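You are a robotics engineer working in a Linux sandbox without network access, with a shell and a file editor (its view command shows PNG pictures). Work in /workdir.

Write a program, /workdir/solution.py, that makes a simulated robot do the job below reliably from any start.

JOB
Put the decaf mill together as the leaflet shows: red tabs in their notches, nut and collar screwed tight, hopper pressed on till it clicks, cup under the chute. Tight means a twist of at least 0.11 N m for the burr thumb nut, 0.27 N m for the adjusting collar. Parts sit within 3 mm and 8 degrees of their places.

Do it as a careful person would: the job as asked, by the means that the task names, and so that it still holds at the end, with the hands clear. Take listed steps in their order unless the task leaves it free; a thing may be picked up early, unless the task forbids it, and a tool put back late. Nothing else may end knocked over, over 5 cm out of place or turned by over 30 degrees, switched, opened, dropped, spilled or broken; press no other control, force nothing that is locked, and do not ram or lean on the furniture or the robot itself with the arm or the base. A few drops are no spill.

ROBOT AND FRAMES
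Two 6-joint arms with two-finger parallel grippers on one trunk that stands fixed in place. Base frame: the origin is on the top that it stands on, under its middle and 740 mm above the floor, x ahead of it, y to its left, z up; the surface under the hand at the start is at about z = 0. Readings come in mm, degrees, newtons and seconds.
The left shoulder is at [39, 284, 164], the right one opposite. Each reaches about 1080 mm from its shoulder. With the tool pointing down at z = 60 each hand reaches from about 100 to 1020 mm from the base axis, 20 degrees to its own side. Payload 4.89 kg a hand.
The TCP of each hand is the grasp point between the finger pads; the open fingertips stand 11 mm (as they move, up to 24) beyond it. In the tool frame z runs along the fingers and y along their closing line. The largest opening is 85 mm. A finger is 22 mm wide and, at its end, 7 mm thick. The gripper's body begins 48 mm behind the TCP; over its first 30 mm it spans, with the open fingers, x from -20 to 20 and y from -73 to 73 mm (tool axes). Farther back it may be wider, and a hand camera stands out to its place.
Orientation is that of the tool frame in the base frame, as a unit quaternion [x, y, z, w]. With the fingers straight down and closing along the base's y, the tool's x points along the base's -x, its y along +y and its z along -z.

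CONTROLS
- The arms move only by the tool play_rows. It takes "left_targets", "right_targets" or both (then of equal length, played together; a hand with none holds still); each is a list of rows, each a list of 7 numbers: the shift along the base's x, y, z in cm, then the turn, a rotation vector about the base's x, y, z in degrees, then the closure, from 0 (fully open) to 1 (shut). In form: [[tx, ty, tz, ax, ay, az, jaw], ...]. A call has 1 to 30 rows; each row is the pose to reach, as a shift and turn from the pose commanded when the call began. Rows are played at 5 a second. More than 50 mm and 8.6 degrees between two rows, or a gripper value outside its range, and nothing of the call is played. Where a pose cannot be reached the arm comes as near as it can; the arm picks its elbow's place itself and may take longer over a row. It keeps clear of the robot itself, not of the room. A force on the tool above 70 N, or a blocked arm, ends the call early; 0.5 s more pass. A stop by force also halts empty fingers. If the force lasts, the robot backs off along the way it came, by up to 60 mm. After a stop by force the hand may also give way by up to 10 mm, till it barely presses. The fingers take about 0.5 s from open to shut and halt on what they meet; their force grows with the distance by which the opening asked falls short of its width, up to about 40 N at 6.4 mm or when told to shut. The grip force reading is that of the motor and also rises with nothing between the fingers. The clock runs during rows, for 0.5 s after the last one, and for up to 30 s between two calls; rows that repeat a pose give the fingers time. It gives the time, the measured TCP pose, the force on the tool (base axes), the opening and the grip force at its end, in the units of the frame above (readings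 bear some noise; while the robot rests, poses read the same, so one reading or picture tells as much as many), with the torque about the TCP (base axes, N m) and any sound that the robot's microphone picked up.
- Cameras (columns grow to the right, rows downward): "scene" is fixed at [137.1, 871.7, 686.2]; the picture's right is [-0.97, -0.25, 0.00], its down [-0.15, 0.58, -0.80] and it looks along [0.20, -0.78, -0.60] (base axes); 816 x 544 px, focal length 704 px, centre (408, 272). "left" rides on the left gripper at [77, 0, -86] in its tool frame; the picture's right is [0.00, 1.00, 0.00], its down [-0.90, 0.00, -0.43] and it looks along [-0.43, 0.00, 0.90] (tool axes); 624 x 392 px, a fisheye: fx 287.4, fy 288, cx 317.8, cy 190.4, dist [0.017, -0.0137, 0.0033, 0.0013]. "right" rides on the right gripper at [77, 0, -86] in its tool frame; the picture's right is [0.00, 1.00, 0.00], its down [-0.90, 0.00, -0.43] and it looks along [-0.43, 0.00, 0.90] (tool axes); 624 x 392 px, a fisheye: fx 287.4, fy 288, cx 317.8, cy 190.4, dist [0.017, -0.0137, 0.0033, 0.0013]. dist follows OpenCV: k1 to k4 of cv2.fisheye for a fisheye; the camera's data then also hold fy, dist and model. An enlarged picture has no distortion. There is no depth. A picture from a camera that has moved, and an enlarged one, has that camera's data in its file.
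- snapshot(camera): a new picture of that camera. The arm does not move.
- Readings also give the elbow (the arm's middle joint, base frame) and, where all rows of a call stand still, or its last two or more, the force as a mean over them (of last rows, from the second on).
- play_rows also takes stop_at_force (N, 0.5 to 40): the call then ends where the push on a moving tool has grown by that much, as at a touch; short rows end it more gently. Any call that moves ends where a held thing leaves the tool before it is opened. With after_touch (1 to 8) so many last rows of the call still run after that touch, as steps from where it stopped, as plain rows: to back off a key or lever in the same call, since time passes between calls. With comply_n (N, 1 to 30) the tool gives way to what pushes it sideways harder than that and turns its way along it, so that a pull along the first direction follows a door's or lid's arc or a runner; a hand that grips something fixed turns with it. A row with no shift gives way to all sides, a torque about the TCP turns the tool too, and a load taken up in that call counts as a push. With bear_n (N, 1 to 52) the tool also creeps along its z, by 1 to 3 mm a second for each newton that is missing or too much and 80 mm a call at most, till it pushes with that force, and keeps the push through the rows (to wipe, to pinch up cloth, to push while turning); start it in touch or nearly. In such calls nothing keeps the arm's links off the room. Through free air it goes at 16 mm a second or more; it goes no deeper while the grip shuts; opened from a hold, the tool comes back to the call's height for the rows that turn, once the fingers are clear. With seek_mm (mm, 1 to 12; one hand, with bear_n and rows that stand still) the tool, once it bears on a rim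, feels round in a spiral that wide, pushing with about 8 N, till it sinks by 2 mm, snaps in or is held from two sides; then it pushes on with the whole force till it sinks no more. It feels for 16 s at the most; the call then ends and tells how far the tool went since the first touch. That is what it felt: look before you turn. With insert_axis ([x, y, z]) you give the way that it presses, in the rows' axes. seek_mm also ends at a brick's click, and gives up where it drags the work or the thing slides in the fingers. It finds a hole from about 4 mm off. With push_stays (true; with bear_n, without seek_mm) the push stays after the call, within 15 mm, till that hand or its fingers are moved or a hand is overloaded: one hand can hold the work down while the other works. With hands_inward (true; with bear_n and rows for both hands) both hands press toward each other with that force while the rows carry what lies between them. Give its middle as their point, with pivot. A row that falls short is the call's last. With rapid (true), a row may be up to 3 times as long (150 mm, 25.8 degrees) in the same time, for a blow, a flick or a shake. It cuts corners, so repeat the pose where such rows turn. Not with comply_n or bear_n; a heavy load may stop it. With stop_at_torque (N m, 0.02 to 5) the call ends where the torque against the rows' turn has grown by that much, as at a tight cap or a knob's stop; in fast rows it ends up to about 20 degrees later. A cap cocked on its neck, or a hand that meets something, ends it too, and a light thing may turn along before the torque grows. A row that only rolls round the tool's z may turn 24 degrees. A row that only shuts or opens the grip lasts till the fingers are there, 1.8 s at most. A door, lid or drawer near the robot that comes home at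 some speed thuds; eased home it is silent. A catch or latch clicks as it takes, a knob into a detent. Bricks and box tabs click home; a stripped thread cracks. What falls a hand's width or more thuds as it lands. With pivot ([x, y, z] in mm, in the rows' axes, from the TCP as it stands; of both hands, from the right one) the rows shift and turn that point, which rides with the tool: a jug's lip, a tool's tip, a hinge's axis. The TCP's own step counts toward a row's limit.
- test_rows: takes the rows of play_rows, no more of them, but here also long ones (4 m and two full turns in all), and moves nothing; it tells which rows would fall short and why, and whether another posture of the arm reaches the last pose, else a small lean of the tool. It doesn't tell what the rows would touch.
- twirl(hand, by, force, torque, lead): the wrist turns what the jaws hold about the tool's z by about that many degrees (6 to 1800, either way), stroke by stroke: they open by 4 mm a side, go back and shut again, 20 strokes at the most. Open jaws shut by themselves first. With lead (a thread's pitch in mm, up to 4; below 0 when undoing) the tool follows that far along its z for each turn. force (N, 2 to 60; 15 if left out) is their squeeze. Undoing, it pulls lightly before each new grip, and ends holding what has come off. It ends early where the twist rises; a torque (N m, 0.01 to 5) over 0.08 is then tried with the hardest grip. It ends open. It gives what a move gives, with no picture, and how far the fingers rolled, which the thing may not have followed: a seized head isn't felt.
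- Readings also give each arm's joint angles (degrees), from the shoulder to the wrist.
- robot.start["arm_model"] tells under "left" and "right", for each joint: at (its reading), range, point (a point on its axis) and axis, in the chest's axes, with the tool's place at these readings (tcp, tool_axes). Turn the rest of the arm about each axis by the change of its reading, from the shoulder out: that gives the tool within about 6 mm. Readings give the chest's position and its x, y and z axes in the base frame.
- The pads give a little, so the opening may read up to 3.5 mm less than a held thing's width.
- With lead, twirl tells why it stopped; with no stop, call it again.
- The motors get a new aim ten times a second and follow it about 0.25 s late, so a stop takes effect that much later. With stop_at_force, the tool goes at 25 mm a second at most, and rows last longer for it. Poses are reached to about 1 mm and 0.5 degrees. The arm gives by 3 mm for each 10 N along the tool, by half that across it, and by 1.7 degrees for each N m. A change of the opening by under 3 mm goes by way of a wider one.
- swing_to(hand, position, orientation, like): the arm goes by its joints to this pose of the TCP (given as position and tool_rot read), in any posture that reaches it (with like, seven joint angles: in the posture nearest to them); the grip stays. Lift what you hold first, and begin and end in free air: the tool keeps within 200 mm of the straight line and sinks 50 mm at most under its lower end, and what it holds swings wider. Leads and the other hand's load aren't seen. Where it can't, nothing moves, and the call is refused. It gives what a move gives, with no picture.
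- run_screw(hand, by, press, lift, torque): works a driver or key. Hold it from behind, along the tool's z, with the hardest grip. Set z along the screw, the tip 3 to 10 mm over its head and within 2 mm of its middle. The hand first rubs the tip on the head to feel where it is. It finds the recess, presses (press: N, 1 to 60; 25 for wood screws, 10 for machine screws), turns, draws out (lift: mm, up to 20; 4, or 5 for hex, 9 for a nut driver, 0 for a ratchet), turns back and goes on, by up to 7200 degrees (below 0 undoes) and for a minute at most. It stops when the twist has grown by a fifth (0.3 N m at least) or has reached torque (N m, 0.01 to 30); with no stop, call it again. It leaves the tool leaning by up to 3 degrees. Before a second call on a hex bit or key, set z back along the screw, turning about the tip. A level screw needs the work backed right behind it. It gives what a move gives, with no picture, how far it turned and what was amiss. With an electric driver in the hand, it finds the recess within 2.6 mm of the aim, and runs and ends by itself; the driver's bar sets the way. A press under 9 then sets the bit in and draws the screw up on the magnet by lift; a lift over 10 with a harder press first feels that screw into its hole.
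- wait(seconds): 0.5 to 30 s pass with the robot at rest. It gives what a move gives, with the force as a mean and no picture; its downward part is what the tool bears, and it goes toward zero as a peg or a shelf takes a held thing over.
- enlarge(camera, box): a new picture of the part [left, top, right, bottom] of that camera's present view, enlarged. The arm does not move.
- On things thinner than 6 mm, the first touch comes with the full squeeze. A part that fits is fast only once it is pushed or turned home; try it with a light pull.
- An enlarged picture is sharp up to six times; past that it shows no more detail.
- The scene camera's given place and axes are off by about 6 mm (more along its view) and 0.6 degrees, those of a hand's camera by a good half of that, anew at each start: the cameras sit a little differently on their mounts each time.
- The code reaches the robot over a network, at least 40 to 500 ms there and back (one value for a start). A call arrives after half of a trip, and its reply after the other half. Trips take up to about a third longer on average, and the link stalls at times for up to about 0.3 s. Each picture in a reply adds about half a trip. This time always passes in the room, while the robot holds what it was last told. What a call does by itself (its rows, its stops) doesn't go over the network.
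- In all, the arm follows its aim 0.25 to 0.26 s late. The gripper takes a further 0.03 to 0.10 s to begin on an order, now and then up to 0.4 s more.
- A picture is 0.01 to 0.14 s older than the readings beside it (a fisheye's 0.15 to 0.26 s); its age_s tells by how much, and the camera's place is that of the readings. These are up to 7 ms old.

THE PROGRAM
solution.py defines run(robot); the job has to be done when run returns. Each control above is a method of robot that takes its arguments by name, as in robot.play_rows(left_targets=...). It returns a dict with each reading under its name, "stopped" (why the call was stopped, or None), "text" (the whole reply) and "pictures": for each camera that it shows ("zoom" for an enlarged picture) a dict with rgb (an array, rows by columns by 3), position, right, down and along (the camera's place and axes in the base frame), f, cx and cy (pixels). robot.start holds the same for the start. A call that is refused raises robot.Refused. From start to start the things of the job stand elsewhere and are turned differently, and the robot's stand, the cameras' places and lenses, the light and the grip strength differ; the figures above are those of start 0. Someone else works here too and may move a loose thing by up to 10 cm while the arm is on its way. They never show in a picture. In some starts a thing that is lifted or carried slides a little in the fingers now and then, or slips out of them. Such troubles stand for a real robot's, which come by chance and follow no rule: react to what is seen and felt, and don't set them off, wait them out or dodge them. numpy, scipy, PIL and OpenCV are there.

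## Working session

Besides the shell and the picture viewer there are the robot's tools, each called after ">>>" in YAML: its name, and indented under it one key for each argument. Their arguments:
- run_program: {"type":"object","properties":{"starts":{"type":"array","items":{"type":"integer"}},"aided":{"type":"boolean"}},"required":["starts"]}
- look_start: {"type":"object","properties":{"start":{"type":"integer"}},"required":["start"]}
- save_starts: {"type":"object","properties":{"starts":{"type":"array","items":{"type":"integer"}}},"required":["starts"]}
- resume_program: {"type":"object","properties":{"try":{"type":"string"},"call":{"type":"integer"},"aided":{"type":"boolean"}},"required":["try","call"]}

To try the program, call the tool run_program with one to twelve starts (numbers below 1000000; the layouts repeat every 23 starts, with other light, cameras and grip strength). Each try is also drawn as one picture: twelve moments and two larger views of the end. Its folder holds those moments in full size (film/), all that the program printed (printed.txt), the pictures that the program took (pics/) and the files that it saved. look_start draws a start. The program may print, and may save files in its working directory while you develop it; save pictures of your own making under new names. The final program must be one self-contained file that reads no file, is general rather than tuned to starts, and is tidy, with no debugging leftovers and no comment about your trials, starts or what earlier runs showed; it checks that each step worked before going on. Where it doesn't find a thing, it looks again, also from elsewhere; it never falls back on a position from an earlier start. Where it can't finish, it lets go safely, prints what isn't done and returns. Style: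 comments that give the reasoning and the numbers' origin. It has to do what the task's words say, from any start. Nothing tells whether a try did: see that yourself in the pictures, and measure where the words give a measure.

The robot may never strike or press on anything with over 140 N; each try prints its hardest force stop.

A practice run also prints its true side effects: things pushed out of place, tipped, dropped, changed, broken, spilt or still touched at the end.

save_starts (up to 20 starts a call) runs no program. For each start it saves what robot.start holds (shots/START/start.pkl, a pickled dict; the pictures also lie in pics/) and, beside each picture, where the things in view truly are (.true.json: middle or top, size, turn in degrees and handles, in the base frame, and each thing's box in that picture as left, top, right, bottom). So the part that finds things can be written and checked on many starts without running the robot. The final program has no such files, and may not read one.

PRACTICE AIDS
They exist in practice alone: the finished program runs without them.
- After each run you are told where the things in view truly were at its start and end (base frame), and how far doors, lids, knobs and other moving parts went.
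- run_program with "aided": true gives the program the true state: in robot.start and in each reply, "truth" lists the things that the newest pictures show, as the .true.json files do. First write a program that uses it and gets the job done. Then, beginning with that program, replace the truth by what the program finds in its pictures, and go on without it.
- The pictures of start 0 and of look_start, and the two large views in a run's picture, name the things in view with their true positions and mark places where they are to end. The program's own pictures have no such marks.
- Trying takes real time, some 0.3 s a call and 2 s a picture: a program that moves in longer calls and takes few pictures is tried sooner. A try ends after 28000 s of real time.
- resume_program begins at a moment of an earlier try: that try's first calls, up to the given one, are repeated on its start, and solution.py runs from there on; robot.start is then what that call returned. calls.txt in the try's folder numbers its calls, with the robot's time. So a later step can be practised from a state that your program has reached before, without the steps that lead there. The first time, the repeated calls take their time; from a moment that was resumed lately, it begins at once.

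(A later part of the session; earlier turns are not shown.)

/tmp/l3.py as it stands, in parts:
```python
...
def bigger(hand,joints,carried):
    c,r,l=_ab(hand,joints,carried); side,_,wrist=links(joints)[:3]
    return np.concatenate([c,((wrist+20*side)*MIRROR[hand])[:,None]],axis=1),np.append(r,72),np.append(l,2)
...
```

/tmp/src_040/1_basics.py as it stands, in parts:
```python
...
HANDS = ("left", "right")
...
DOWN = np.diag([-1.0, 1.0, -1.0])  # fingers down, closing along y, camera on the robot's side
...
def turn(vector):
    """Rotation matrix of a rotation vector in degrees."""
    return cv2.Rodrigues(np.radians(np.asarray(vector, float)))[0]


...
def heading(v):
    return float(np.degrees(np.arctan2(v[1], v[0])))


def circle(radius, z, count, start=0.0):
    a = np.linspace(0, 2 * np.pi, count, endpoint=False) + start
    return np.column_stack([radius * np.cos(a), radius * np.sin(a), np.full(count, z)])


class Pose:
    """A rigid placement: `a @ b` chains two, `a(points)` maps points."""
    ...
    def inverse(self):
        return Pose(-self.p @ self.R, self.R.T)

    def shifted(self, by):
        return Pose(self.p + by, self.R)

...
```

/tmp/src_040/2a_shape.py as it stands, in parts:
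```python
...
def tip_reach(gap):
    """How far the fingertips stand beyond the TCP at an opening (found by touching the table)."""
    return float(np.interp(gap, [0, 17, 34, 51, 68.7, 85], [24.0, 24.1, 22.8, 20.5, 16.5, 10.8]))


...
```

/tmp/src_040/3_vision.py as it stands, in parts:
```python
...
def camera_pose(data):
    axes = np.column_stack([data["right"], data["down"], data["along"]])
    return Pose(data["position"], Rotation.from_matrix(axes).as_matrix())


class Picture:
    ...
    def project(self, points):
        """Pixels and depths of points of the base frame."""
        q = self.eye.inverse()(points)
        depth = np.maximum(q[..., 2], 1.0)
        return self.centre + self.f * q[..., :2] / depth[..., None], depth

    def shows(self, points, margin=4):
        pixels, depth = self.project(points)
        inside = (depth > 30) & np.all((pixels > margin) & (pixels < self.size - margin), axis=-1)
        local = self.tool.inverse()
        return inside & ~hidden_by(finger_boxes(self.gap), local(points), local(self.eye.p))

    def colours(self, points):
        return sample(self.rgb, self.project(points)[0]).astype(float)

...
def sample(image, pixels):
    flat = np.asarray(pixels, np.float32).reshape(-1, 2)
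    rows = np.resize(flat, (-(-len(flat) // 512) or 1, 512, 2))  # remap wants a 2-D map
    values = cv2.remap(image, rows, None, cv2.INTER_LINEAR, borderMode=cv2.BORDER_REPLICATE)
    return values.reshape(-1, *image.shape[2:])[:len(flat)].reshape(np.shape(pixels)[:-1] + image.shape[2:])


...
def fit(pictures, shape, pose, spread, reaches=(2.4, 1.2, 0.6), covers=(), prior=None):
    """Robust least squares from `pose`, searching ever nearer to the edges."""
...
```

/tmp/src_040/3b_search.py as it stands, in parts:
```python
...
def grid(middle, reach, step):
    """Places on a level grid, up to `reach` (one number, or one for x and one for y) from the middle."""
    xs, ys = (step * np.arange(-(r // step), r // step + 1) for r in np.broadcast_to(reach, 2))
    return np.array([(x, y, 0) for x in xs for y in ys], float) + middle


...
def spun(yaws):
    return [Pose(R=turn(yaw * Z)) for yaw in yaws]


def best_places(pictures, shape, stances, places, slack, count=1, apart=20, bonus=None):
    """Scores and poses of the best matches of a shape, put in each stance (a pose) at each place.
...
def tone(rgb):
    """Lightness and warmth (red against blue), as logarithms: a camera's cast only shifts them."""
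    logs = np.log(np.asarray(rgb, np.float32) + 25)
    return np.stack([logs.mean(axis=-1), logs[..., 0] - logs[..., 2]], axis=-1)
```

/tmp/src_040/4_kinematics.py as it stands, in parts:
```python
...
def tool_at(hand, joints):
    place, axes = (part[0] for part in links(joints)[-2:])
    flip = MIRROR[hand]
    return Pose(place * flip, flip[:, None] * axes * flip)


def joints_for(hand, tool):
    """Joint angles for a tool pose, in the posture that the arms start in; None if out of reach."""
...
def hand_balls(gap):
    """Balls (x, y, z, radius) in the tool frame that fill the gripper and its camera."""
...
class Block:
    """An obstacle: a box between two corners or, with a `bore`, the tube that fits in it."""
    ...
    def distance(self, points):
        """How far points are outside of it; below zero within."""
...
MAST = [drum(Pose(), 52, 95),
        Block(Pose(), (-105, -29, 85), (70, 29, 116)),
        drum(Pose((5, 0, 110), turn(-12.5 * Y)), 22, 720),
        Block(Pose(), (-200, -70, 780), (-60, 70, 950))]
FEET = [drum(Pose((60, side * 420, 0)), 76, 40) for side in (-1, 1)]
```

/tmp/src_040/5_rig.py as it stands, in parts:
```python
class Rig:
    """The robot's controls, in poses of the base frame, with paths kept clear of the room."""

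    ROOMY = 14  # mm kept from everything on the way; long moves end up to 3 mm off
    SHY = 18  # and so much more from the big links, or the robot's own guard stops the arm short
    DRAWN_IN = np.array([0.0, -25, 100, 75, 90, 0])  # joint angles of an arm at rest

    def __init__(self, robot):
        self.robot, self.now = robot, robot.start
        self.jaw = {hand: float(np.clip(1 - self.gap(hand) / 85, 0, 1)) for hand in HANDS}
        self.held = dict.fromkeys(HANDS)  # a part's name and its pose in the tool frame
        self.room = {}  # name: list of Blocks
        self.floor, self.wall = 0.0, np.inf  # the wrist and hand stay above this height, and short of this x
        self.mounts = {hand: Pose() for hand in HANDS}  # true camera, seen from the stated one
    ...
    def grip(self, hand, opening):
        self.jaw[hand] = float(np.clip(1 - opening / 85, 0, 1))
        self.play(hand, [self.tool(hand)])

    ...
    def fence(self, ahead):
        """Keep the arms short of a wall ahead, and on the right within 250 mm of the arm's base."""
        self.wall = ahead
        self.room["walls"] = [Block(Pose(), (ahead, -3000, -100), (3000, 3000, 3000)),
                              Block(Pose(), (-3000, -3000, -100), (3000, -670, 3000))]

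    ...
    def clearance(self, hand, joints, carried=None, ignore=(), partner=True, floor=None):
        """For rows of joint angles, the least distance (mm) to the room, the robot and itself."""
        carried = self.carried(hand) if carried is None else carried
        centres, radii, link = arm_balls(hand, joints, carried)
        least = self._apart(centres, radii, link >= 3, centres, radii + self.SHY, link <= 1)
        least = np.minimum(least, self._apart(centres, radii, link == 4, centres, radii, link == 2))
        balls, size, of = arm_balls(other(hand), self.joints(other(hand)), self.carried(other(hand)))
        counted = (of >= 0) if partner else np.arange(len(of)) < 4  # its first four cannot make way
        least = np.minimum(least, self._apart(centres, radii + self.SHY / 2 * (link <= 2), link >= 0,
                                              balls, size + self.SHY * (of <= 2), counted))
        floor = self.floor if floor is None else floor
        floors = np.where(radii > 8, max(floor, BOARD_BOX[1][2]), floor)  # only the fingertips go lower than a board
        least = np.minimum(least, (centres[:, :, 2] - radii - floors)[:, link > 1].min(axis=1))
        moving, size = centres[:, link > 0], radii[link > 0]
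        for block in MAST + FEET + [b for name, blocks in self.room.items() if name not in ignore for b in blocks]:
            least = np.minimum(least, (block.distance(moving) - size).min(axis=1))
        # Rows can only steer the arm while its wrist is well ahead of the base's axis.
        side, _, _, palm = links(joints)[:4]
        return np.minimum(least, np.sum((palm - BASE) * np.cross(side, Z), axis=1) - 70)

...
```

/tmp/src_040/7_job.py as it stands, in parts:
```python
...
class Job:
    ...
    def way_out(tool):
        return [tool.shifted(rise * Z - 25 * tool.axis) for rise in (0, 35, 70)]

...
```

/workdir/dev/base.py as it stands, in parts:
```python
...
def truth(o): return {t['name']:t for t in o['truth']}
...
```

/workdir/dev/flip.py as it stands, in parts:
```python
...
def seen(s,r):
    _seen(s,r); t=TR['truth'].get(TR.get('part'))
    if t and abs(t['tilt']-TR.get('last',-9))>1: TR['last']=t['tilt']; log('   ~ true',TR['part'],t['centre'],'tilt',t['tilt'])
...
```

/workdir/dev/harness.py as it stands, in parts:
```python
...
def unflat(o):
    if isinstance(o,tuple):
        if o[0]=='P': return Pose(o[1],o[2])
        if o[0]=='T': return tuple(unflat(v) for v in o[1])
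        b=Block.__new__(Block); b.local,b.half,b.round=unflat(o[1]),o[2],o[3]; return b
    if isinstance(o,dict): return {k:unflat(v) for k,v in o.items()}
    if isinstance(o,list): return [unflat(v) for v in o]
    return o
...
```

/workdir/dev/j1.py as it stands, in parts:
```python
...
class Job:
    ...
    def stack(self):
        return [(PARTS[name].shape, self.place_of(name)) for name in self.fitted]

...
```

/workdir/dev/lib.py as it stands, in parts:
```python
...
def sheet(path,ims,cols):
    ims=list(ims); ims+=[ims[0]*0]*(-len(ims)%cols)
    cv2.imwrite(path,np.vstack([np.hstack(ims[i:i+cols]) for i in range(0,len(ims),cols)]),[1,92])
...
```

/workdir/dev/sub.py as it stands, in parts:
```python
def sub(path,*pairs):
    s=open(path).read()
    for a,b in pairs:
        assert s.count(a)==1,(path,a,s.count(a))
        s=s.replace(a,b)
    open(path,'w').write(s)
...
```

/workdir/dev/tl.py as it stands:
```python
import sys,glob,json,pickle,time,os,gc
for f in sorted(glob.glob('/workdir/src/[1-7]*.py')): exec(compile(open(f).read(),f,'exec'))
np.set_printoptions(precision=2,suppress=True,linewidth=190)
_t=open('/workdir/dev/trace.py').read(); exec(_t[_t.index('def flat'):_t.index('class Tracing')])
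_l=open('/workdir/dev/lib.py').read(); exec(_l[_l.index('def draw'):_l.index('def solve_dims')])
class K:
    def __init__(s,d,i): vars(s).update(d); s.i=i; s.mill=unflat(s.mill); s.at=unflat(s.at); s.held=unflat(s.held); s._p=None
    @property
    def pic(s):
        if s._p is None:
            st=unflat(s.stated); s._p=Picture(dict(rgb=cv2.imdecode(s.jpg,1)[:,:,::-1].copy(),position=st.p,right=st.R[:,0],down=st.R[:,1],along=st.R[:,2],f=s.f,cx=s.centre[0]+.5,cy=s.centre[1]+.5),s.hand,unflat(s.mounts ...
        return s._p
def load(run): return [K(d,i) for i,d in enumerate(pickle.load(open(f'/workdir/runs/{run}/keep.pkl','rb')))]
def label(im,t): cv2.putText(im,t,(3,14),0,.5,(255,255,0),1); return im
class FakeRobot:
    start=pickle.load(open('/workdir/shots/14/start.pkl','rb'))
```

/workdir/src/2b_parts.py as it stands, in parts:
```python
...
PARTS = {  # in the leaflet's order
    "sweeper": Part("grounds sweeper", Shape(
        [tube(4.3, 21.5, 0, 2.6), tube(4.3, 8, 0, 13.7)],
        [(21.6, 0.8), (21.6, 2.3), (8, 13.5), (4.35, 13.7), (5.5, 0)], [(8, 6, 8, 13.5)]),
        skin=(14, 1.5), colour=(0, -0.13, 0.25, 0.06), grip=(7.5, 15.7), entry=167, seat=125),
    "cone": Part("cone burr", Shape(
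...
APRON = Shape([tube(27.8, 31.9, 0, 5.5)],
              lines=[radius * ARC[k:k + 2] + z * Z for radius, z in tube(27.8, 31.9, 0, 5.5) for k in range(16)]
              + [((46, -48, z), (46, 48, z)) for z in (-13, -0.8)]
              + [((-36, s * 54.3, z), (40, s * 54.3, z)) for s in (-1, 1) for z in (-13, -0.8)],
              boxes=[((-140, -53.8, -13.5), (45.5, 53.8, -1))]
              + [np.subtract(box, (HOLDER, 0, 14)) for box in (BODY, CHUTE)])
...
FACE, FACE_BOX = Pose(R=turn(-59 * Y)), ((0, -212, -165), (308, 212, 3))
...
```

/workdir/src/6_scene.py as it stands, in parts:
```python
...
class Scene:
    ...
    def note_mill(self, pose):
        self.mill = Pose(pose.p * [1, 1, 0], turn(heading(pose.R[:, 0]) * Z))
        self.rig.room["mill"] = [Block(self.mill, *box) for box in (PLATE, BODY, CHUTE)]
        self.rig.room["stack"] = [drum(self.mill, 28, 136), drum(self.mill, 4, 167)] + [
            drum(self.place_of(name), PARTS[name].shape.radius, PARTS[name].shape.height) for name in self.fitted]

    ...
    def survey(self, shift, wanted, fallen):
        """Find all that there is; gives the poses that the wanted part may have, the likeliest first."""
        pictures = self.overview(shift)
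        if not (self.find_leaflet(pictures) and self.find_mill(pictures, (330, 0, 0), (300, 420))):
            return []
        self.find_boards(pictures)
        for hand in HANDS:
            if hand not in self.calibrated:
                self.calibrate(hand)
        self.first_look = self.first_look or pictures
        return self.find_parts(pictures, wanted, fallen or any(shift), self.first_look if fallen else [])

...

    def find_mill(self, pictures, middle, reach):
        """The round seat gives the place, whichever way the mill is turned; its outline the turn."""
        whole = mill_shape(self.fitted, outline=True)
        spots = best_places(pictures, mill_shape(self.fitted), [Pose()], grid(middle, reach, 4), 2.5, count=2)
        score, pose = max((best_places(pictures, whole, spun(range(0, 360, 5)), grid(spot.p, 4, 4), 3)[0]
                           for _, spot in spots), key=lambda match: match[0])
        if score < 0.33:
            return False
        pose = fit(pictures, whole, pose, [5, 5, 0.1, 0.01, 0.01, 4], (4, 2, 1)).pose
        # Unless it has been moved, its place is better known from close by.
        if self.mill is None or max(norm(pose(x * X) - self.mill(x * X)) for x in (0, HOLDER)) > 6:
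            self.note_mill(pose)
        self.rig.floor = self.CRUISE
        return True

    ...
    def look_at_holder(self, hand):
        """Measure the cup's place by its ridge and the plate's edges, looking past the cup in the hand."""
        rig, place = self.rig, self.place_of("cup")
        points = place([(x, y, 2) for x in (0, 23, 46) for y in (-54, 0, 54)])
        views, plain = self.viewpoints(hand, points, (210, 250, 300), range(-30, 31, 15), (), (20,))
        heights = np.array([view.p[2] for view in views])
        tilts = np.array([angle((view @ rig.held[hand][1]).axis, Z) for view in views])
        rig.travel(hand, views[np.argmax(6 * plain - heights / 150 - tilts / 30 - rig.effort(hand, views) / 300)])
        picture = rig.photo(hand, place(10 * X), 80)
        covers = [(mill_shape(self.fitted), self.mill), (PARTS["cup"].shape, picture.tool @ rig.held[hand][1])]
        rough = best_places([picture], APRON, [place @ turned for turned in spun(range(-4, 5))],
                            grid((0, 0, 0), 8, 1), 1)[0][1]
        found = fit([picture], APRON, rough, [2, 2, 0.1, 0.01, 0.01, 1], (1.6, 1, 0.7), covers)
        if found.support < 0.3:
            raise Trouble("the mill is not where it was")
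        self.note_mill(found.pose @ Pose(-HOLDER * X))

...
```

```bash
cd /workdir; cat > /tmp/l4.py <<'P'
exec(open('/tmp/l3.py').read().split('L=Pose')[0])
def setup(s,wall=205):
    T={}
    for f in glob.glob(f'/workdir/shots/{s}/pics/*.true.json'):
        d=json.load(open(f))
        for t in (d if isinstance(d,list) else d.get('things',d)): T[t['name']]=t
    m,t=T['decaf mill'],T['mill leaflet']; job=Job(FakeRobot); sc,rig=job.scene,job.rig
    R=turn((t['yaw']+90)*Z); sc.leaflet=Pose(np.array(t['centre'])*[1,1,0]-R@(96.5,0,0),R); rig.room['leaflet']=[Block(sc.leaflet@FACE,*FACE_BOX)]; rig.fence(sc.leaflet.p[0]+wall)
    R=turn((m['yaw']-90)*Z); sc.fitted=list(PARTS)[:-1]; sc.note_mill(Pose(m['centre']-R@(34,0,0),R)); return job
if __name__=='__main__':
  job=setup(4); sc,rig=job.scene,job.rig; part=PARTS['cup']; print(list(rig.room))
  for hand in HANDS:
    for lean in (6,12,18,24,30,-18,-24,-30,-38):
        R=DOWN@turn(-lean*Y); grip=Pose(part.tips*Z-R@(0,0,tip_reach(part.width)),R); grip=grip.shifted(10*(Z+grip.axis))
        for aside in range(-75,76,15):
            tool=sc.mill@Pose((82,0,14),turn((aside-heading(-grip.axis))*Z))@grip; qs=[joints_for(hand,t) for t in [tool]+job.way_out(tool)]
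            if any(q is None for q in qs): continue
            c,r,l=bigger(hand,np.array(qs),hand_balls(61))
            d=np.array([min((b.distance(c)-r).min() for b in bl) for bl in rig.room.values()])
            if np.delete(d,0).min()>0 and d[0]>-40: print(hand,lean,aside,d.round(0))
P
python3 /tmp/l4.py; python3 - <<'P'
import cv2,numpy as np
exec(open('/workdir/dev/tl.py').read())
ims=[]
for run in ('042_start2350','042_start13','042_start2365','041_start2325'):
  ks=load(run)
  for k in (ks[0],ks[3]):
    p=k.pic; p.mounts=unflat(ks[-1].mounts); t=ks[7].truth['leaflet']; x0=t['centre'][0]-96.5; im=p.rgb[:,:,::-1].copy()
    for dx,col in((205,(0,0,255)),(245,(0,255,0))):
        for u in p.project(np.array([(x0+dx,y,0) for y in range(-600,700,15)],float))[0]: cv2.circle(im,(int(u[0]),int(u[1])),1,col,-1)
    ims.append(cv2.resize(label(im,run),(480,480)))
sheet('/workdir/view/a.jpg',ims,4)
P
```

```text
['walls', 'leaflet', 'mill', 'stack']
left 12 15 [6. 0. 2. 8.]
right 12 -15 [-1. 83.  2.  8.]
right 12 0 [-1. 77.  2.  8.]
right 18 -30 [-4. 95.  5. 20.]
right 18 -15 [-11.  85.   8.  20.]
right 18 0 [-12.  76.   9.  20.]
right 24 -45 [-14. 110.   1.  23.]
right 24 -30 [-30.  97.   9.  31.]
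right 24 -15 [-39.  86.  15.  32.]
right 24 0 [-39.  75.  16.  32.]
right 24 45 [-17.  31.   1.  23.]
right 30 -45 [-36. 113.   3.  23.]
right 30 45 [-38.   9.   3.  23.]
right -24 -45 [-14. 110.   1.   2.]
right -24 45 [-17.  31.   1.   2.]
right -30 -45 [-36. 113.   3.   8.]
right -30 45 [-38.   9.   3.   8.]
```

View /workdir/view/a.jpg

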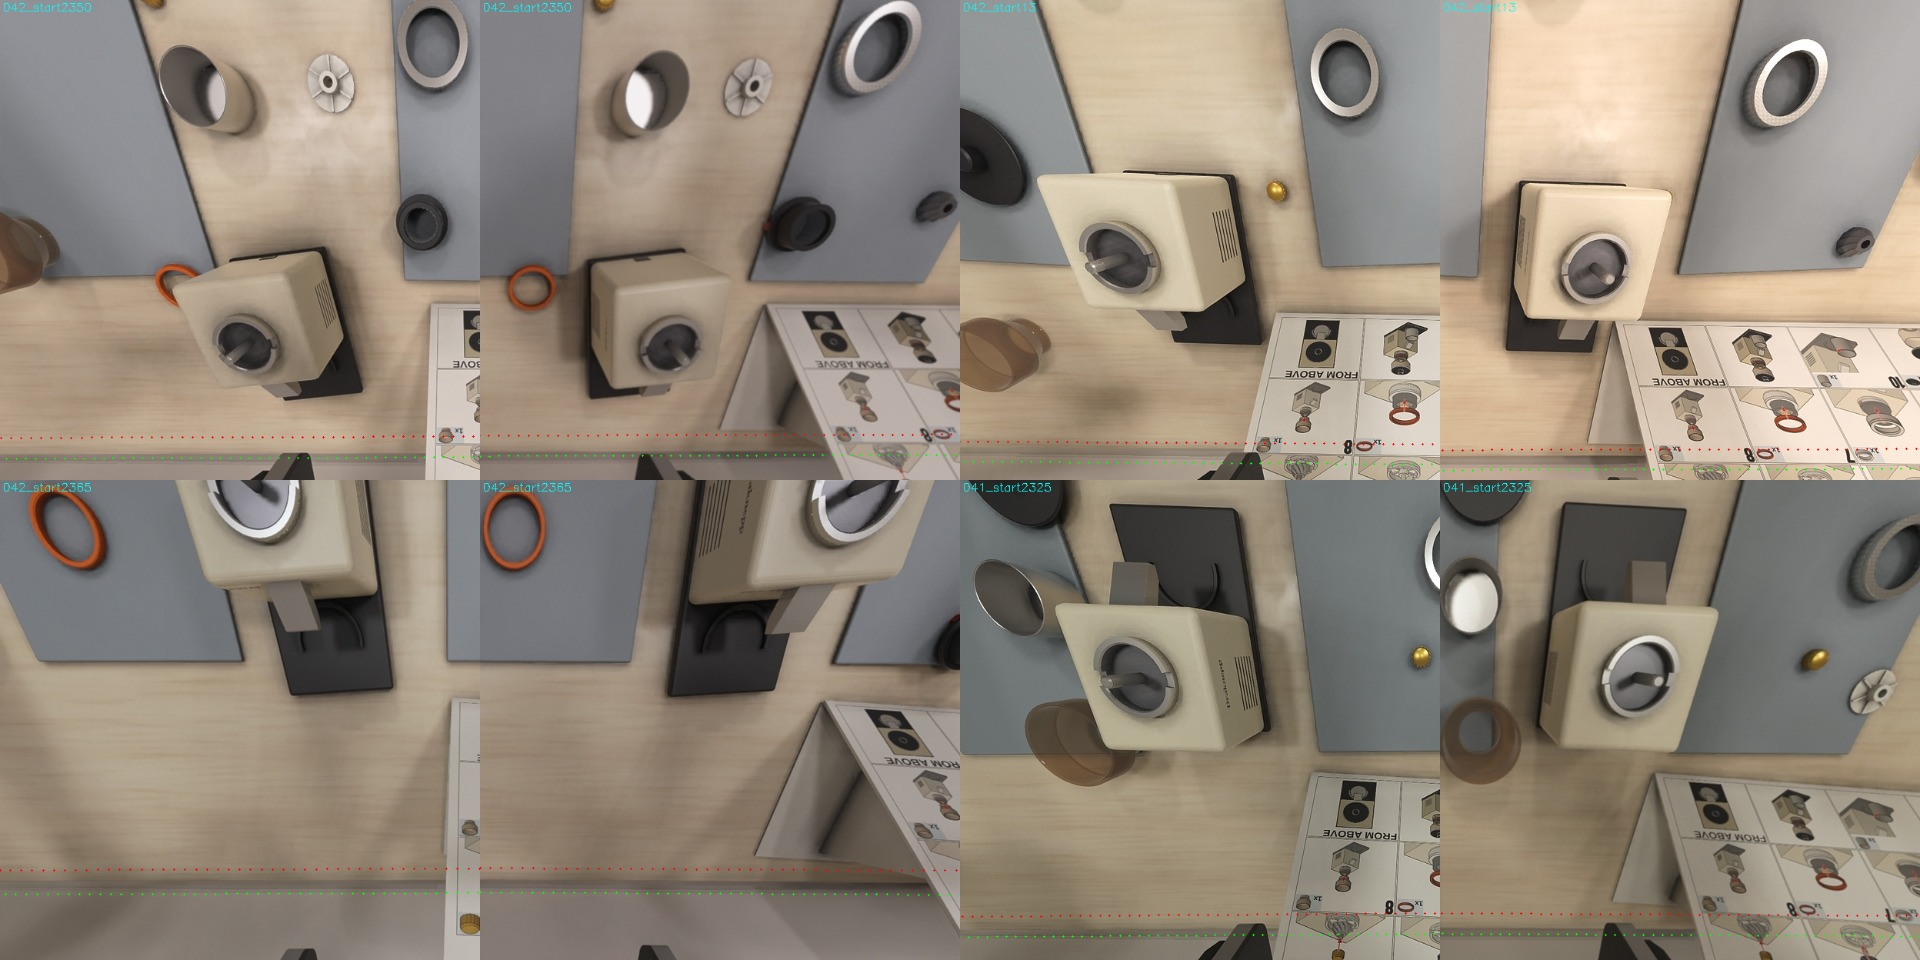

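```bash
cd /workdir; cat > /tmp/w1.py <<'P'
exec(open('/workdir/dev/tl.py').read())
np.set_printoptions(precision=0,linewidth=200)
runs=[f.split('/')[-2] for p in('02[789]','03[0-9]','04[12]') for f in glob.glob(f'/workdir/runs/{p}*/keep.pkl')]
print(' '*22,np.arange(200,262,4)); ims=[]; seen=set()
for run in sorted(runs,key=lambda r:int(re.findall(r'start(\d+)',r)[0])%23):
    ks=load(run)[:8]
    if len(ks)<8 or 'survey' not in ks[0].why or ks[0].n>6: continue
    t=ks[7].truth['leaflet']; x0=t['centre'][0]-96.5; lay=int(re.findall(r'start(\d+)',run)[0])%23
    prof=[];cnt=[]
    for dx in [170,*range(200,262,4)]:
        line=grid((x0+dx,t['centre'][1]-450,0),(0,200),10)
        w=np.concatenate([tone(k.pic.colours(line[k.pic.shows(line)]))[:,1] for k in ks if k.hand=='right'])
        prof.append(np.median(w) if len(w) else -9); cnt.append(len(w))
    print(f'{lay:2d} {run:16s} {min(cnt):3d}',' '.join(f'{x:3.0f}' for x in 100*(np.array(prof[1:])-prof[0])),'%.2f'%prof[0],x0)
    if lay not in seen:
        seen.add(lay); p=ks[3].pic; xs=x0+np.arange(170,280,.8); ys=t['centre'][1]-450+np.arange(-120,200,.8)
        im=sample(p.rgb,p.project(np.stack([*np.meshgrid(xs,ys,indexing='ij'),np.zeros((len(xs),len(ys)))],-1))[0])[:,:,::-1].copy()
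        for dx in (205,225,245): cv2.line(im,(190,int((dx-170)/.8)),(210,int((dx-170)/.8)),(0,0,255))
        ims.append(label(im,str(lay)))
sheet('/workdir/view/a.jpg',ims,4)
P
time python3 /tmp/w1.py
```

```text
                       [200 204 208 212 216 220 224 228 232 236 240 244 248 252 256 260]
 0 031_start92       45  -1  -0  -0  -1  -2  -7 -10 -10  -9 -10  -8  -9  -9  -9  -9  -9 0.35 515.5
 0 039_start0        45  -2  -0  -1  -3  -5  -9 -10  -9 -11  -9 -10 -10 -10 -10 -10 -10 0.28 515.5
 0 030_start69       45  -0  -1   0  -0   0  -0  -1  -3  -7 -10  -9  -8  -8  -8  -9  -8 0.27 515.5
 1 031_start93       44  -0   0   1   2   3   1   1  -4  -5  -4  -6  -5  -6  -6  -6  -6 0.30 506.5
 2 028_start2        48   0   0  -0  -1  -1  -0   0  -1  -3  -7 -11 -10 -10 -11  -9  -9 0.28 501.5
 2 039_start2        48   0   0  -0  -0  -0  -0   0  -0  -3  -7 -10 -10  -9 -10  -9 -10 0.28 501.5
 2 030_start71       47  -0  -0  -0   0  -0   0   1   0  -2  -6  -8  -8  -7  -8  -8  -8 0.24 501.5
 2 041_start2325     47  -0   0  -1   0   0  -2  -3  -7 -10  -9 -10  -9  -9  -9  -9  -9 0.27 501.5
 3 030_start72       43  -0  -0  -1  -1  -1  -1  -2  -1  -1  -3  -5  -8  -9 -10 -10  -9 0.24 497.5
 4 030_start73       44  -0  -0  -1  -1  -1  -1  -2  -1  -1  -3  -3 -10 -12 -11 -11 -11 0.29 497.5
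 4 035_start4        43  -1  -1  -1  -1  -1  -1   0  -0  -3  -6 -10 -10  -9 -10  -9  -9 0.23 497.5
 4 038_start2327     43  -0  -0  -1  -1  -1  -2  -1  -1  -3  -5 -10 -10 -10 -11 -10  -9 0.26 497.5
 4 039_start4        43  -0  -0  -1  -0  -0  -1   1  -0  -3  -6 -10 -10  -9  -9  -8  -9 0.22 497.5
 4 034_start4        43  -1  -1  -1  -1  -1  -1   0  -1  -3  -6 -10 -10  -9 -10  -9  -9 0.23 497.5
 4 042_start2350     43  -0  -0  -0  -1  -0  -1  -0  -1  -3  -6 -10 -10  -9 -10 -10 -10 0.25 497.5
 4 041_start2350     42  -0  -0  -0  -1   0  -1  -0  -1  -3  -7 -10 -10 -10 -10 -10 -10 0.25 497.5
 5 035_start5        49  -0   0   0   1   1  -2  -5  -8  -9  -9  -9  -8  -8  -7  -7  -7 0.24 507.5
 5 034_start5        49  -0   0   0   1   1  -2  -5  -8  -9  -9  -9  -8  -8  -7  -7  -7 0.24 507.5
 5 030_start74       49  -0   1   0  -1   0  -1  -2  -8  -9  -8  -8 -10  -9  -9  -9  -9 0.29 507.5
 6 029_start52       49  -0  -1  -0  -1   0  -0  -1  -4  -8  -9  -9  -9 -10  -9 -10 -10 0.26 413.5
 6 031_start98       49  -1  -0  -1  -1  -1  -1  -2  -8  -9  -9 -11 -10 -10 -10 -10 -10 0.26 413.5
 7 028_start7        44  -0   0  -1  -4  -8 -11 -10  -9 -10  -9 -10 -10 -10 -10 -10 -10 0.41 515.5
 7 035_start7        44  -1  -0  -2  -4  -7 -10 -10  -9 -10 -10 -10 -10 -10 -10 -10 -10 0.41 515.5
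 7 031_start99       44   0   1   0  -1  -2  -8  -8  -8  -9  -9  -9  -8  -8  -8  -8  -8 0.33 515.5
 7 034_start7        44  -1   1  -2  -3  -7  -9 -10  -9  -9  -9 -10  -9  -9 -10 -10 -10 0.40 515.5
 8 029_start54       49  -1  -1  -1  -0  -1  -5  -8  -8  -9  -8  -9  -9  -9  -9  -9  -9 0.31 413.5
 8 031_start100      48  -2  -1  -1  -1  -0  -0  -2  -8  -9  -8 -10  -8  -8  -8  -8  -9 0.27 413.5
 9 029_start55       45  -0  -0   0  -0   1   2   0  -2  -8  -8  -8  -8  -7  -7  -7  -7 0.21 505.5
 9 030_start78       45   0  -0  -1  -1  -1  -1  -1   0  -0  -1  -2  -7  -7  -8  -8  -8 0.29 505.5
 9 034_start9        45  -0  -0   0   0   1   2   2   1  -4  -4  -5  -5  -5  -6  -6  -6 0.21 505.5
 9 039_start9        45  -0  -0   0   0   1   2   1   1  -4  -5  -5  -5  -5  -6  -6  -6 0.21 505.5
 9 035_start9        45  -0  -0   1   0   1   2   1   1  -4  -5  -5  -5  -5  -6  -6  -6 0.21 505.5
10 029_start56       49  -1   0  -2  -3  -8 -10  -9  -9 -10  -9  -9  -9 -10 -10 -10 -10 0.36 515.5
10 031_start102      49  -1  -1  -2  -4  -8 -11 -11 -11 -11 -11 -11 -10 -11 -11 -11 -11 0.31 515.5
11 028_start11       48   0  -0   0   0  -0   1  -0  -2  -3  -7  -9  -8  -9  -9  -9  -9 0.27 503.5
11 030_start80       48  -0  -1  -1  -1  -1  -1  -1  -1  -1  -3  -6  -9 -10 -10 -11 -10 0.35 503.5
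11 035_start11       48   0   0   0   0  -1  -0   0  -2  -3  -7  -9  -8  -9  -9  -9  -9 0.27 503.5
11 034_start11       47   0   0  -0   0  -1  -0  -0  -1  -3  -8  -9  -8  -9  -9  -9  -9 0.27 503.5
11 039_start11       48   0   0   0   0  -1  -0   0  -2  -3  -7  -9  -8  -9  -9  -9  -9 0.27 503.5
12 029_start58       49  -1  -1  -1  -1  -3  -8  -9 -10 -10  -9 -10 -10 -10 -10 -10 -11 0.27 421.5
12 031_start104      49  -1  -2  -2  -1  -4  -7  -9 -10 -11 -10 -11 -11 -11 -11 -11 -11 0.30 421.5
12 042_start2335     49  -2  -1  -1  -2  -4 -10 -11 -11 -10 -10 -10 -10 -10 -11 -11 -11 0.25 421.5
12 041_start2335     49  -1  -1  -0  -2  -4 -10 -11 -11 -11 -10 -10 -10 -11 -11 -11 -11 0.25 421.5
13 028_start13       44  -0   0   0   0   0   0  -3  -5 -10 -10  -8 -10  -9  -9  -9  -9 0.30 517.5
13 035_start13       44  -0  -0   0  -0   0   0  -2  -4  -9 -10  -8 -10  -9  -9  -9  -9 0.30 517.5
13 034_start13       44  -0   0   0  -0   0   0  -3  -4  -9 -10  -8 -10  -9  -9  -9  -9 0.30 517.5
13 030_start82       44   0   0   2   1  -1  -6  -8  -8  -8  -8  -7  -8  -9  -9  -9  -9 0.21 517.5
13 042_start13       44  -0   0   0   0   0   0  -3  -4  -9 -10  -8 -10  -8  -9  -9  -9 0.30 517.5
13 041_start13       44  -0  -0  -0  -0   0   0  -2  -5 -10 -10  -8  -9  -9  -9  -9  -9 0.30 517.5
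14 039_start14       45  -0   0  -0  -1   1  -1  -2  -7  -8  -8  -9  -9  -9  -9  -9  -9 0.25 504.5
14 030_start83       46   0   0  -0   0  -0   1   0  -2  -3  -8  -9  -8 -10  -9 -10  -9 0.32 504.5
15 029_start61       49  -1  -0  -0   0   1   1  -0  -3  -7  -8  -8  -8  -8  -7  -7  -7 0.20 454.5
15 031_start107      49  -0  -1  -1  -0  -1  -1   0  -3  -4  -9 -10  -9 -11  -9 -10 -10 0.30 454.5
16 029_start62       49   0   0   0  -1  -0   0  -1  -4  -8  -9  -9  -9 -10  -9  -9  -9 0.29 506.5
17 029_start63       49  -1  -1  -1  -1  -2  -6 -10 -10 -11 -10 -10 -10 -10 -11 -12 -12 0.26 415.5
17 031_start109      49  -1  -1  -0  -0  -2  -6 -10 -10 -11 -10 -10 -10 -10 -10 -10 -10 0.27 415.5
18 029_start64       49  -0  -0  -1  -1  -1  -1  -1  -2  -2  -1  -2  -5  -9 -11 -11 -11 0.20 492.5
18 030_start87       49   0  -0  -0  -0  -0  -0   1   1  -2  -4  -9  -9  -9  -9  -8  -7 0.26 492.5
18 035_start18       49   0  -0  -1  -1  -1  -0  -1  -0   1  -1  -2  -7  -8  -8  -7  -9 0.29 492.5
18 034_start18       49   0  -0  -1  -1  -1  -0  -0  -0   0   0  -2  -7  -8  -8  -7  -9 0.29 492.5
19 029_start65       49   0   0  -0  -0   0  -2  -7  -9  -8  -9  -9  -9  -9  -9  -9  -9 0.29 410.5
19 031_start111      49  -0  -1  -1  -0  -1  -4  -7  -9  -8  -9 -10 -10 -10 -10 -11 -11 0.34 410.5
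19 042_start2365     49  -0  -0  -1  -0  -1  -0  -0  -1  -3  -8  -9 -10 -10 -10 -10 -10 0.23 410.5
19 041_start2319     49  -1  -0  -1  -1  -0  -2  -7  -9  -9 -11 -10 -10 -10 -10 -10 -10 0.26 410.5
19 041_start2365     49  -0   0  -1  -0  -1  -0  -0  -1  -4  -8  -9 -10 -10 -10 -10 -10 0.23 410.5
20 039_start20       24  -2  -1  -2  -5  -8  -9 -10 -10 -10 -10 -10 -10 -10 -10 -11 -11 0.21 524.5
20 034_start20        0  -2  -1  -3  -4  -8  -9 -10 -10 -10 -10 -10 -10 -10 -10 -11 -921 0.21 524.5
20 035_start20        0  -1  -1  -3  -4  -8  -9 -10 -10 -10 -10 -10 -10 -10 -10 -10 -921 0.21 524.5
20 030_start89        0  -1  -1  -3  -5 -10 -10 -10 -12 -10 -10 -10 -10 -11 -11 -11 -934 0.34 524.5
21 029_start67       47  -0  -0  -0  -1  -1  -1  -2  -1  -1  -4  -6 -10 -10  -9 -11 -10 0.24 486.5
21 039_start21       47  -1  -1  -1  -1  -1  -1  -1  -2  -2  -2  -2  -1  -1  -3  -6  -9 0.31 486.5
22 031_start114      46   0  -0  -0  -0   0  -1   1   0  -2  -5  -8  -8  -8  -8  -7  -7 0.20 499.5
real	0m2.826s
user	0m2.762s
sys	0m0.216s
```

View /workdir/view/a.jpg

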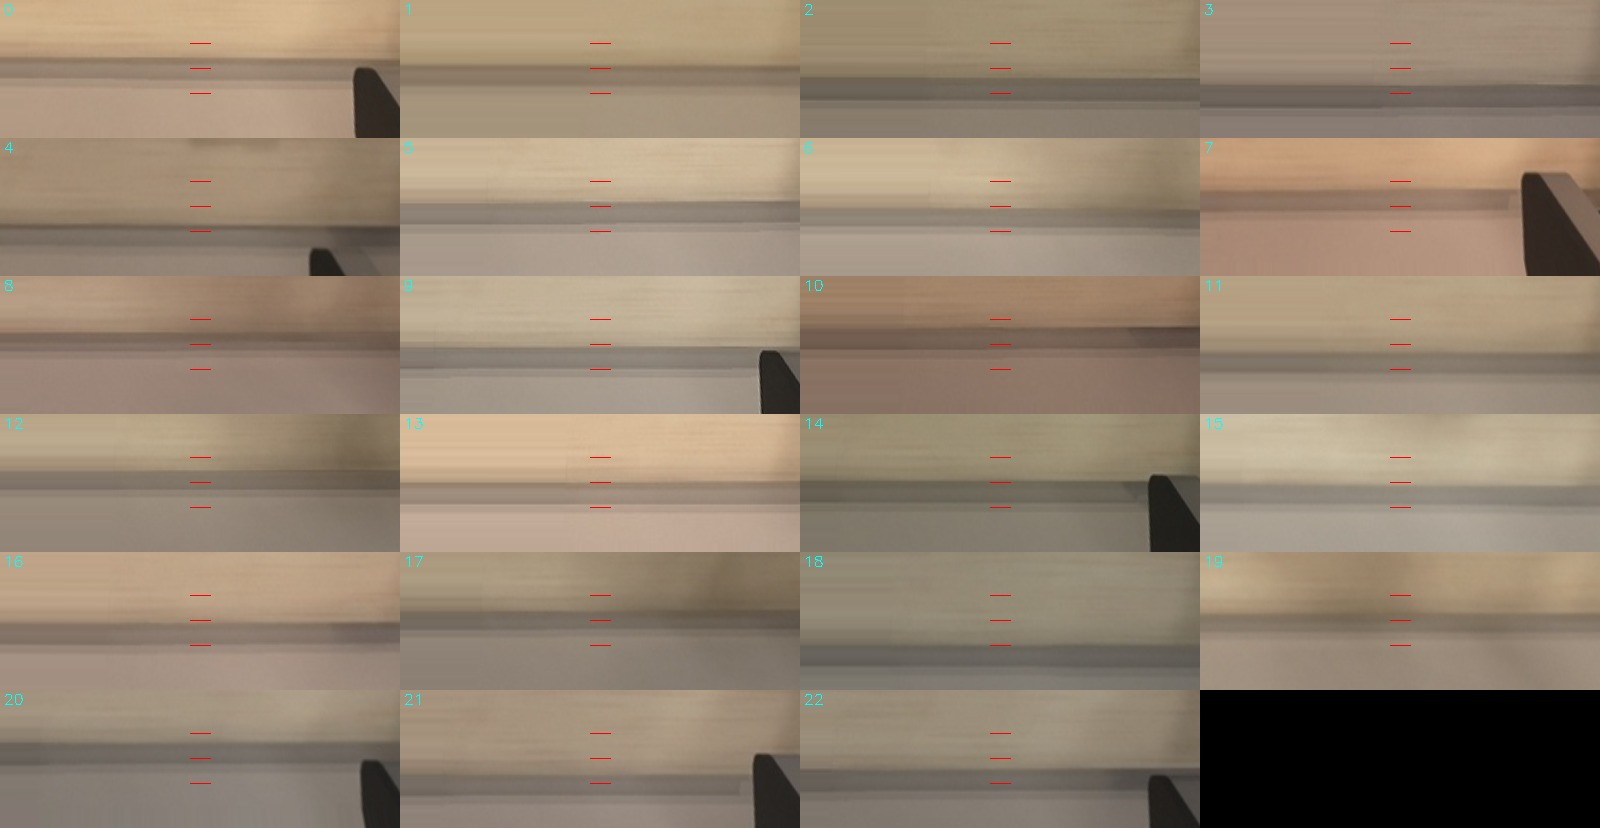

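```bash
cd /workdir; cat > /tmp/l5.py <<'P'
exec(open('/workdir/dev/tl.py').read())
f='/workdir/runs/042_start2350/pics/139_zoom'; d=json.load(open(f+'.json')); im=cv2.imread(f+'.png'); E=camera_pose(d)
pr=lambda P:(lambda q:np.array([d['cx'],d['cy']])+d['f']*q[...,:2]/q[...,2:])(E.inverse()(P))
off=np.array([624,181])-pr(np.array([497.3,-14.1,167])); print(off)
tool=tool_at('left',np.array([21.8,35.5,84.8,110.1,75,-125.2])); print(tool.p,tool.inverse()(E.p))
xs=np.arange(-80,140,.25); zs=np.arange(-190,30,.25); X_,Z_=np.meshgrid(xs,zs)
o=sample(im,pr(tool(np.stack([X_,0*X_,Z_],-1)))+off); o=(255*(o/255.)**.55).astype(np.uint8)
for x,y,z,r in hand_balls(62):
    if y==0: cv2.circle(o,(int((x+80)*4),int((z+190)*4)),int(r*4),(255,255,0))
cv2.circle(o,((77+80)*4,(190-86)*4),3,(0,0,255),-1); cv2.imwrite('/workdir/view/a.jpg',o)
P
python3 /tmp/l5.py
```

```text
[ -9.84 -10.15]
[583.32  -1.09  64.46] [ -464.1  -1639.59  -929.84]
```

View /workdir/view/a.jpg

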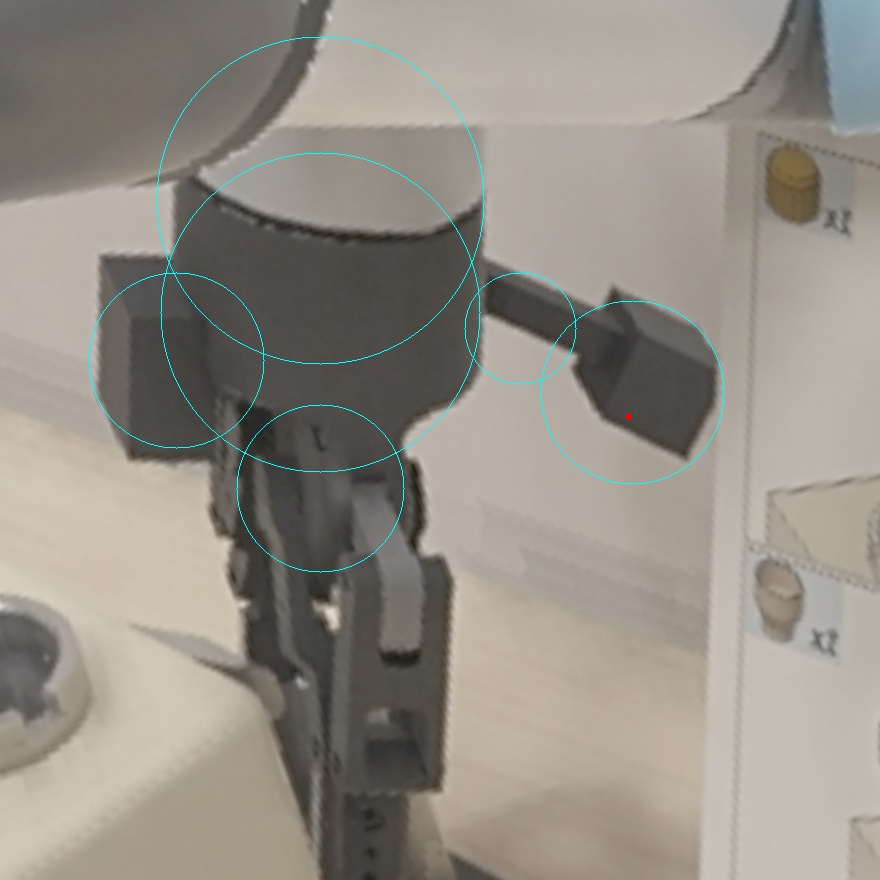

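```bash
cd /workdir; grep -h -o "the [a-z]* [a-z ]* leant.*" runs/*/log.txt | sort | uniq -c; grep -l "leant" runs/*/log.txt; head -c 1500 dev/fresh.py; echo; head -c 1200 dev/corner.py; python3 - <<'P'
exec(open('dev/sub.py').read())
sub('src/6_scene.py',('''        rough = best_places([picture], APRON, [place @ turned for turned in spun(range(-4, 5))],
                            grid((0, 0, 0), 8, 1), 1)[0][1]
        found = fit([picture], APRON, rough, [2, 2, 0.1, 0.01, 0.01, 1], (1.6, 1, 0.7), covers)
        if found.support < 0.3:
''','''        stances = [place @ turned for turned in spun(range(-4, 5))]
        rough = [place] + [pose for _, pose in
                           best_places([picture], APRON, stances, grid((0, 0, 0), 8, 1), 0.7, 5, 1.3)]
        found = max((fit([picture], APRON, pose, [2, 2, 0.1, 0.01, 0.01, 1], (1.2, 0.7), covers) for pose in rough),
                    key=lambda match: match.support)
        if found.support < 0.33:
'''),('''        self.first_look = self.first_look or pictures
''','''        self.find_wall(pictures)
        self.first_look = self.first_look or pictures
'''),('''    def find_mill(self, pictures, middle, reach):
''','''    def find_wall(self, pictures):
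        """The table ends 210 to 255 mm behind the leaflet's foot, where the wood's warmth drops by 0.05 or more."""
        wood = None
        for depth in (170, *range(208, 261, 4)):
            line = grid(self.leaflet.p + (depth, -450, 0), (0, 200), 10)  # to the right of the easel
            seen = np.vstack([picture.colours(line[picture.shows(line)])
                              for picture in pictures if picture.hand == "right"])
            if len(seen) < 15:
                return
            warmth = np.median(tone(seen)[:, 1])
            wood = warmth if wood is None else wood
            if warmth < wood - 0.03:
                return self.rig.fence(self.leaflet.p[0] + depth - 6)

    def find_mill(self, pictures, middle, reach):
'''))
sub('src/5_rig.py',('''        moving, size = centres[:, link > 0], radii[link > 0]
        for block in MAST + FEET + [b for name, blocks in self.room.items() if name not in ignore for b in blocks]:
            least = np.minimum(least, (block.distance(moving) - size).min(axis=1))
''','''        moving = centres[:, link > 0]
        things = [block for name, blocks in self.room.items() if name not in ignore for block in blocks]
        for blocks, size in ((MAST + FEET, radii), (things, radii + self.BULGE * (link == 2))):
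            for block in blocks:
                least = np.minimum(least, (block.distance(moving) - size[link > 0]).min(axis=1))
'''),('''    DRAWN_IN =''','''    BULGE = 32  # the forearm's end touches things so much sooner than its outline suggests
    DRAWN_IN ='''))
P
cat > /tmp/w2.py <<'P'
exec(open('/workdir/dev/tl.py').read())
runs=[f.split('/')[-2] for p in('02[789]','03[0-9]','04[12]') for f in glob.glob(f'/workdir/runs/{p}*/keep.pkl')]
out={}
for run in runs:
    ks=load(run)
    if len(ks)<25 or 'survey' not in ks[0].why or ks[0].n>6: continue
    t=ks[7].truth['leaflet']; x0=t['centre'][0]-96.5; lay=int(re.findall(r'start(\d+)',run)[0])%23
    job=Job(FakeRobot); job.scene.leaflet=Pose((x0,t['centre'][1],0)); job.rig.fence(x0+205); pics=[k.pic for k in ks[:8]]
    for p in pics: p.mounts=unflat(ks[-1].mounts)
    job.scene.find_wall(pics); out.setdefault(lay,[x0]).append(job.rig.wall-x0)
for k in sorted(out): print(k,np.array(out[k]),out[k][0]+max(out[k][1:]))
P
python3 /tmp/w2.py
```

```text
      1 the commanded pose is now the measured one the left forearm leant on something, up to 76 N | hardest press of base, trunk or arm so far: 76 N | stops so far: 1
      1 the left forearm leant on something, up to 6 N
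      1 the tool got the left forearm leant on something, up to 13 N
      1 the tool got the left forearm leant on something, up to 9 N
runs/039_start21/log.txt
runs/041_start2350/log.txt
runs/042_start2350/log.txt
# practice: go on from a moment of a tidy run, with a fresh job
FITTED=['sweeper','cone','nut','ring']; WANT='collar'; ROUNDS=3
_seen=Tracing.seen
def seen(s,r):
    _seen(s,r); t=TR['truth'].get(TR.get('part'))
    if t and (t['centre'],t['tilt'])!=TR.get('last'): TR['last']=(t['centre'],t['tilt']); log('   ~ true',t['centre'],'tilt',t['tilt'])
Tracing.seen=seen
def run(robot):
    robot=Tracing(robot); st=dict(robot.wait(seconds=.5)); st['pictures']={h:robot.r.snapshot(camera=h)['pictures'][h] for h in HANDS}; robot.start=st
    job=TR['job']=Job(robot); job.scene.fitted=list(FITTED); mill_shape.__defaults__=(tuple(FITTED),False); job.handled=True
    try:
        for k in range(ROUNDS):
            try:
                if job.mount(WANT): print('done'); break
            except Trouble as e: print(e); job.unsure=True; job.recover()
    except BaseException: log(traceback.format_exc()); raise
    finally: pickle.dump(TR['keep'],open('keep.pkl','wb')); log('END')


# practice: parts are first pushed against something, then the job has to get at them
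CORN={}
def dirn(b): return np.array([np.cos(np.radians(b)),np.sin(np.radians(b)),0])
def corner(job,name,lying,kinds):
    rig,sc,rng=job.rig,job.scene,CORN['rng']; part=PARTS[name]; r=part.shape.radius; TR['part']=name
    if name not in sc.at: sc.seek(name,False,False)
    while angle(job.take(name).axis,Z)>STANDING: job.lift(); job.set_down()
    job.lift(); hand=job.hand; s=MIRROR[hand][1]; held=rig.held[hand][1]
    for k in range(900):
        kind=kinds[min(k//150,len(kinds)-1)]
        if kind=='mast': n=dirn(rng.uniform(-45,45)); p=48*n
        elif kind=='foot': m=np.array([1,rng.choice([-1,1]),1]); n=dirn(rng.uniform(10,110))*m; p=np.array([60,-420,0])*m+74*n
        elif kind=='wall': n=-X; p=np.array([sc.leaflet.p[0]+208,rng.uniform(-400,100),0])
        elif kind=='side': y=rng.choice([-1,1]); n=y*sc.mill.R[:,1]; p=sc.mill((rng.uniform(-25,20),y*(51 if lying and r>25 else 54.5),0))
        elif kind=='back': n=-sc.mill.R[:,0]; p=sc.mill((-56 if lying and r>25 else -60,rng.uniform(-20,20),0))
        spot=sc.on_ground((p+n*(r+rng.uniform(45,75)))[None])[0]
        if min(b.distance(0 [515.5 214.  214.  218. ] 733.5
1 [506.5 226. ] 732.5
2 [501.5 230.  226.  230.  230. ] 731.5
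3 [497.5 230. ] 727.5
4 [497.5 230.  234.  230.  234.  234.  230.  230. ] 731.5
5 [507.5 222.  222.  222. ] 729.5
6 [413.5 218.  218. ] 631.5
7 [515.5 214.  214.  218.  214. ] 733.5
8 [413.5 218.  218. ] 631.5
9 [505.5 226.  226.  230.  230.  230. ] 735.5
10 [515.5 210.  214. ] 729.5
11 [503.5 226.  226.  226.  226.  226. ] 729.5
12 [421.5 206.  206.  206.  206. ] 627.5
13 [517.5 210.  214.  210.  214.  214.  214. ] 731.5
14 [504.5 226.  222. ] 730.5
15 [454.5 226.  226. ] 680.5
16 [506.5 226. ] 732.5
17 [415.5 214.  218. ] 633.5
18 [492.5 234.  238.  238.  238. ] 730.5
19 [410.5 222.  222.  222.  218.  222. ] 632.5
20 [524.5 202.  202.  202.  202. ] 726.5
21 [486.5 242.  246. ] 732.5
22 [499.5 230. ] 729.5
```

```bash
cd /workdir; grep -n -B14 -A4 "leant" runs/039_start21/log.txt | cut -c1-330; grep -n "leant" runs/041_start2350/log.txt | cut -c1-150
```

```text
535- 340  639.1   . play_ l 3  p [400.9 165.5  62. ] F [-0.3  0.9  0.2] gap 42.5  
536- 341  639.9   . play_ l 1  p [399.7 165.9  62.3] F [-0.1  0.9 -0.5] gap 42.5  
537- 342  641.9   . play_ l 7 {'stop_at_force': 5} p [400.2 171.8  38.1] F [ 0.1 -0.6 -1.3] gap 42.5  
538- 343  642.7   . play_ l 1  p [400.9 172.1  38. ] F [ 0.8  0.1 -0.1] gap 42.5  
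539- 344  643.7   . play_ l 1  p [401.  172.1  38. ] F [-0.2  0.1 -0.1] gap 28.5  
540- 344  643.7   = held [-3.3  0.  14.4] axis [73.4  0.  67.9] | cone foot [401.  172.4  23.2] tilt 118.5 err [ 0.1  0.1 -1.1] truetilt 120 age 0 [2.2s]
541- 344  643.7 > lift
542- 345  644.7   . play_ l 2  p [399.9 171.4  50. ] F [ 0.4 -0.1 -0.7] gap 28.5  
543- 346  646.3   . play_ l 5  p [401.3 172.  146.8] F [ 0.1  0.3 -0.7] gap 28.5  
544- 346  646.3 > make_way left
545- 347  649.1   . play_ r 6  p [ 431.4 -285.8  399.5] F [-0.6 -1.1 -0.5] gap 85.0  
546- 348  653.6    ~ true cone [506.0, -177.0, 122.0] tilt 177
547- 348  653.6 . play_ l 19  p [ 494.3 -180.   138.9] F [-1.1 -0.3 -1.2] gap 28.5  
548- 349  658.2 . play_ l 5 {'stop_at_force': 6} p [ 493.1 -175.6   40.9] F [ 0.6 -0.2 -0.5] gap 28.5  
549: 350  661.6 . play_ l 12 {'stop_at_force': 3} p [ 493.7 -190.8   48. ] F [ 0.1 -0.2 -0.1] gap 28.5 STOP stopped in row 11 (left hand): the arm was blocked (forearm on something outside); the commanded pose is now the measured one the left forearm leant on something, up to 76 N | hardest press of base, trunk or arm so far: 76
550- 350  661.6 > let_go
551- 351  662.6      ~ true cone [548.0, -174.0, 9.0] tilt 0
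552- 351  662.6   . play_ l 1  p [ 494.  -190.9   48.2] F [-0.1  0.8 -0.2] gap 38.6  hardest press of base, trunk or arm so far: 76 N | stops so far: 1
553- 352  664.0   . play_ l 4  p [ 476.2 -194.7   66.9] F [0.2 0.4 1.4] gap 38.6  hardest press of base, trunk or arm so far: 76 N | stops so far: 1
137:  97  164.0     . play_ l 9 {'stop_at_force': 3} p [583.7  -1.4  64.6] F [-0.9 -0.1  0.3] gap 53.5 STOP stopped in row 9 (left hand): the force on
```

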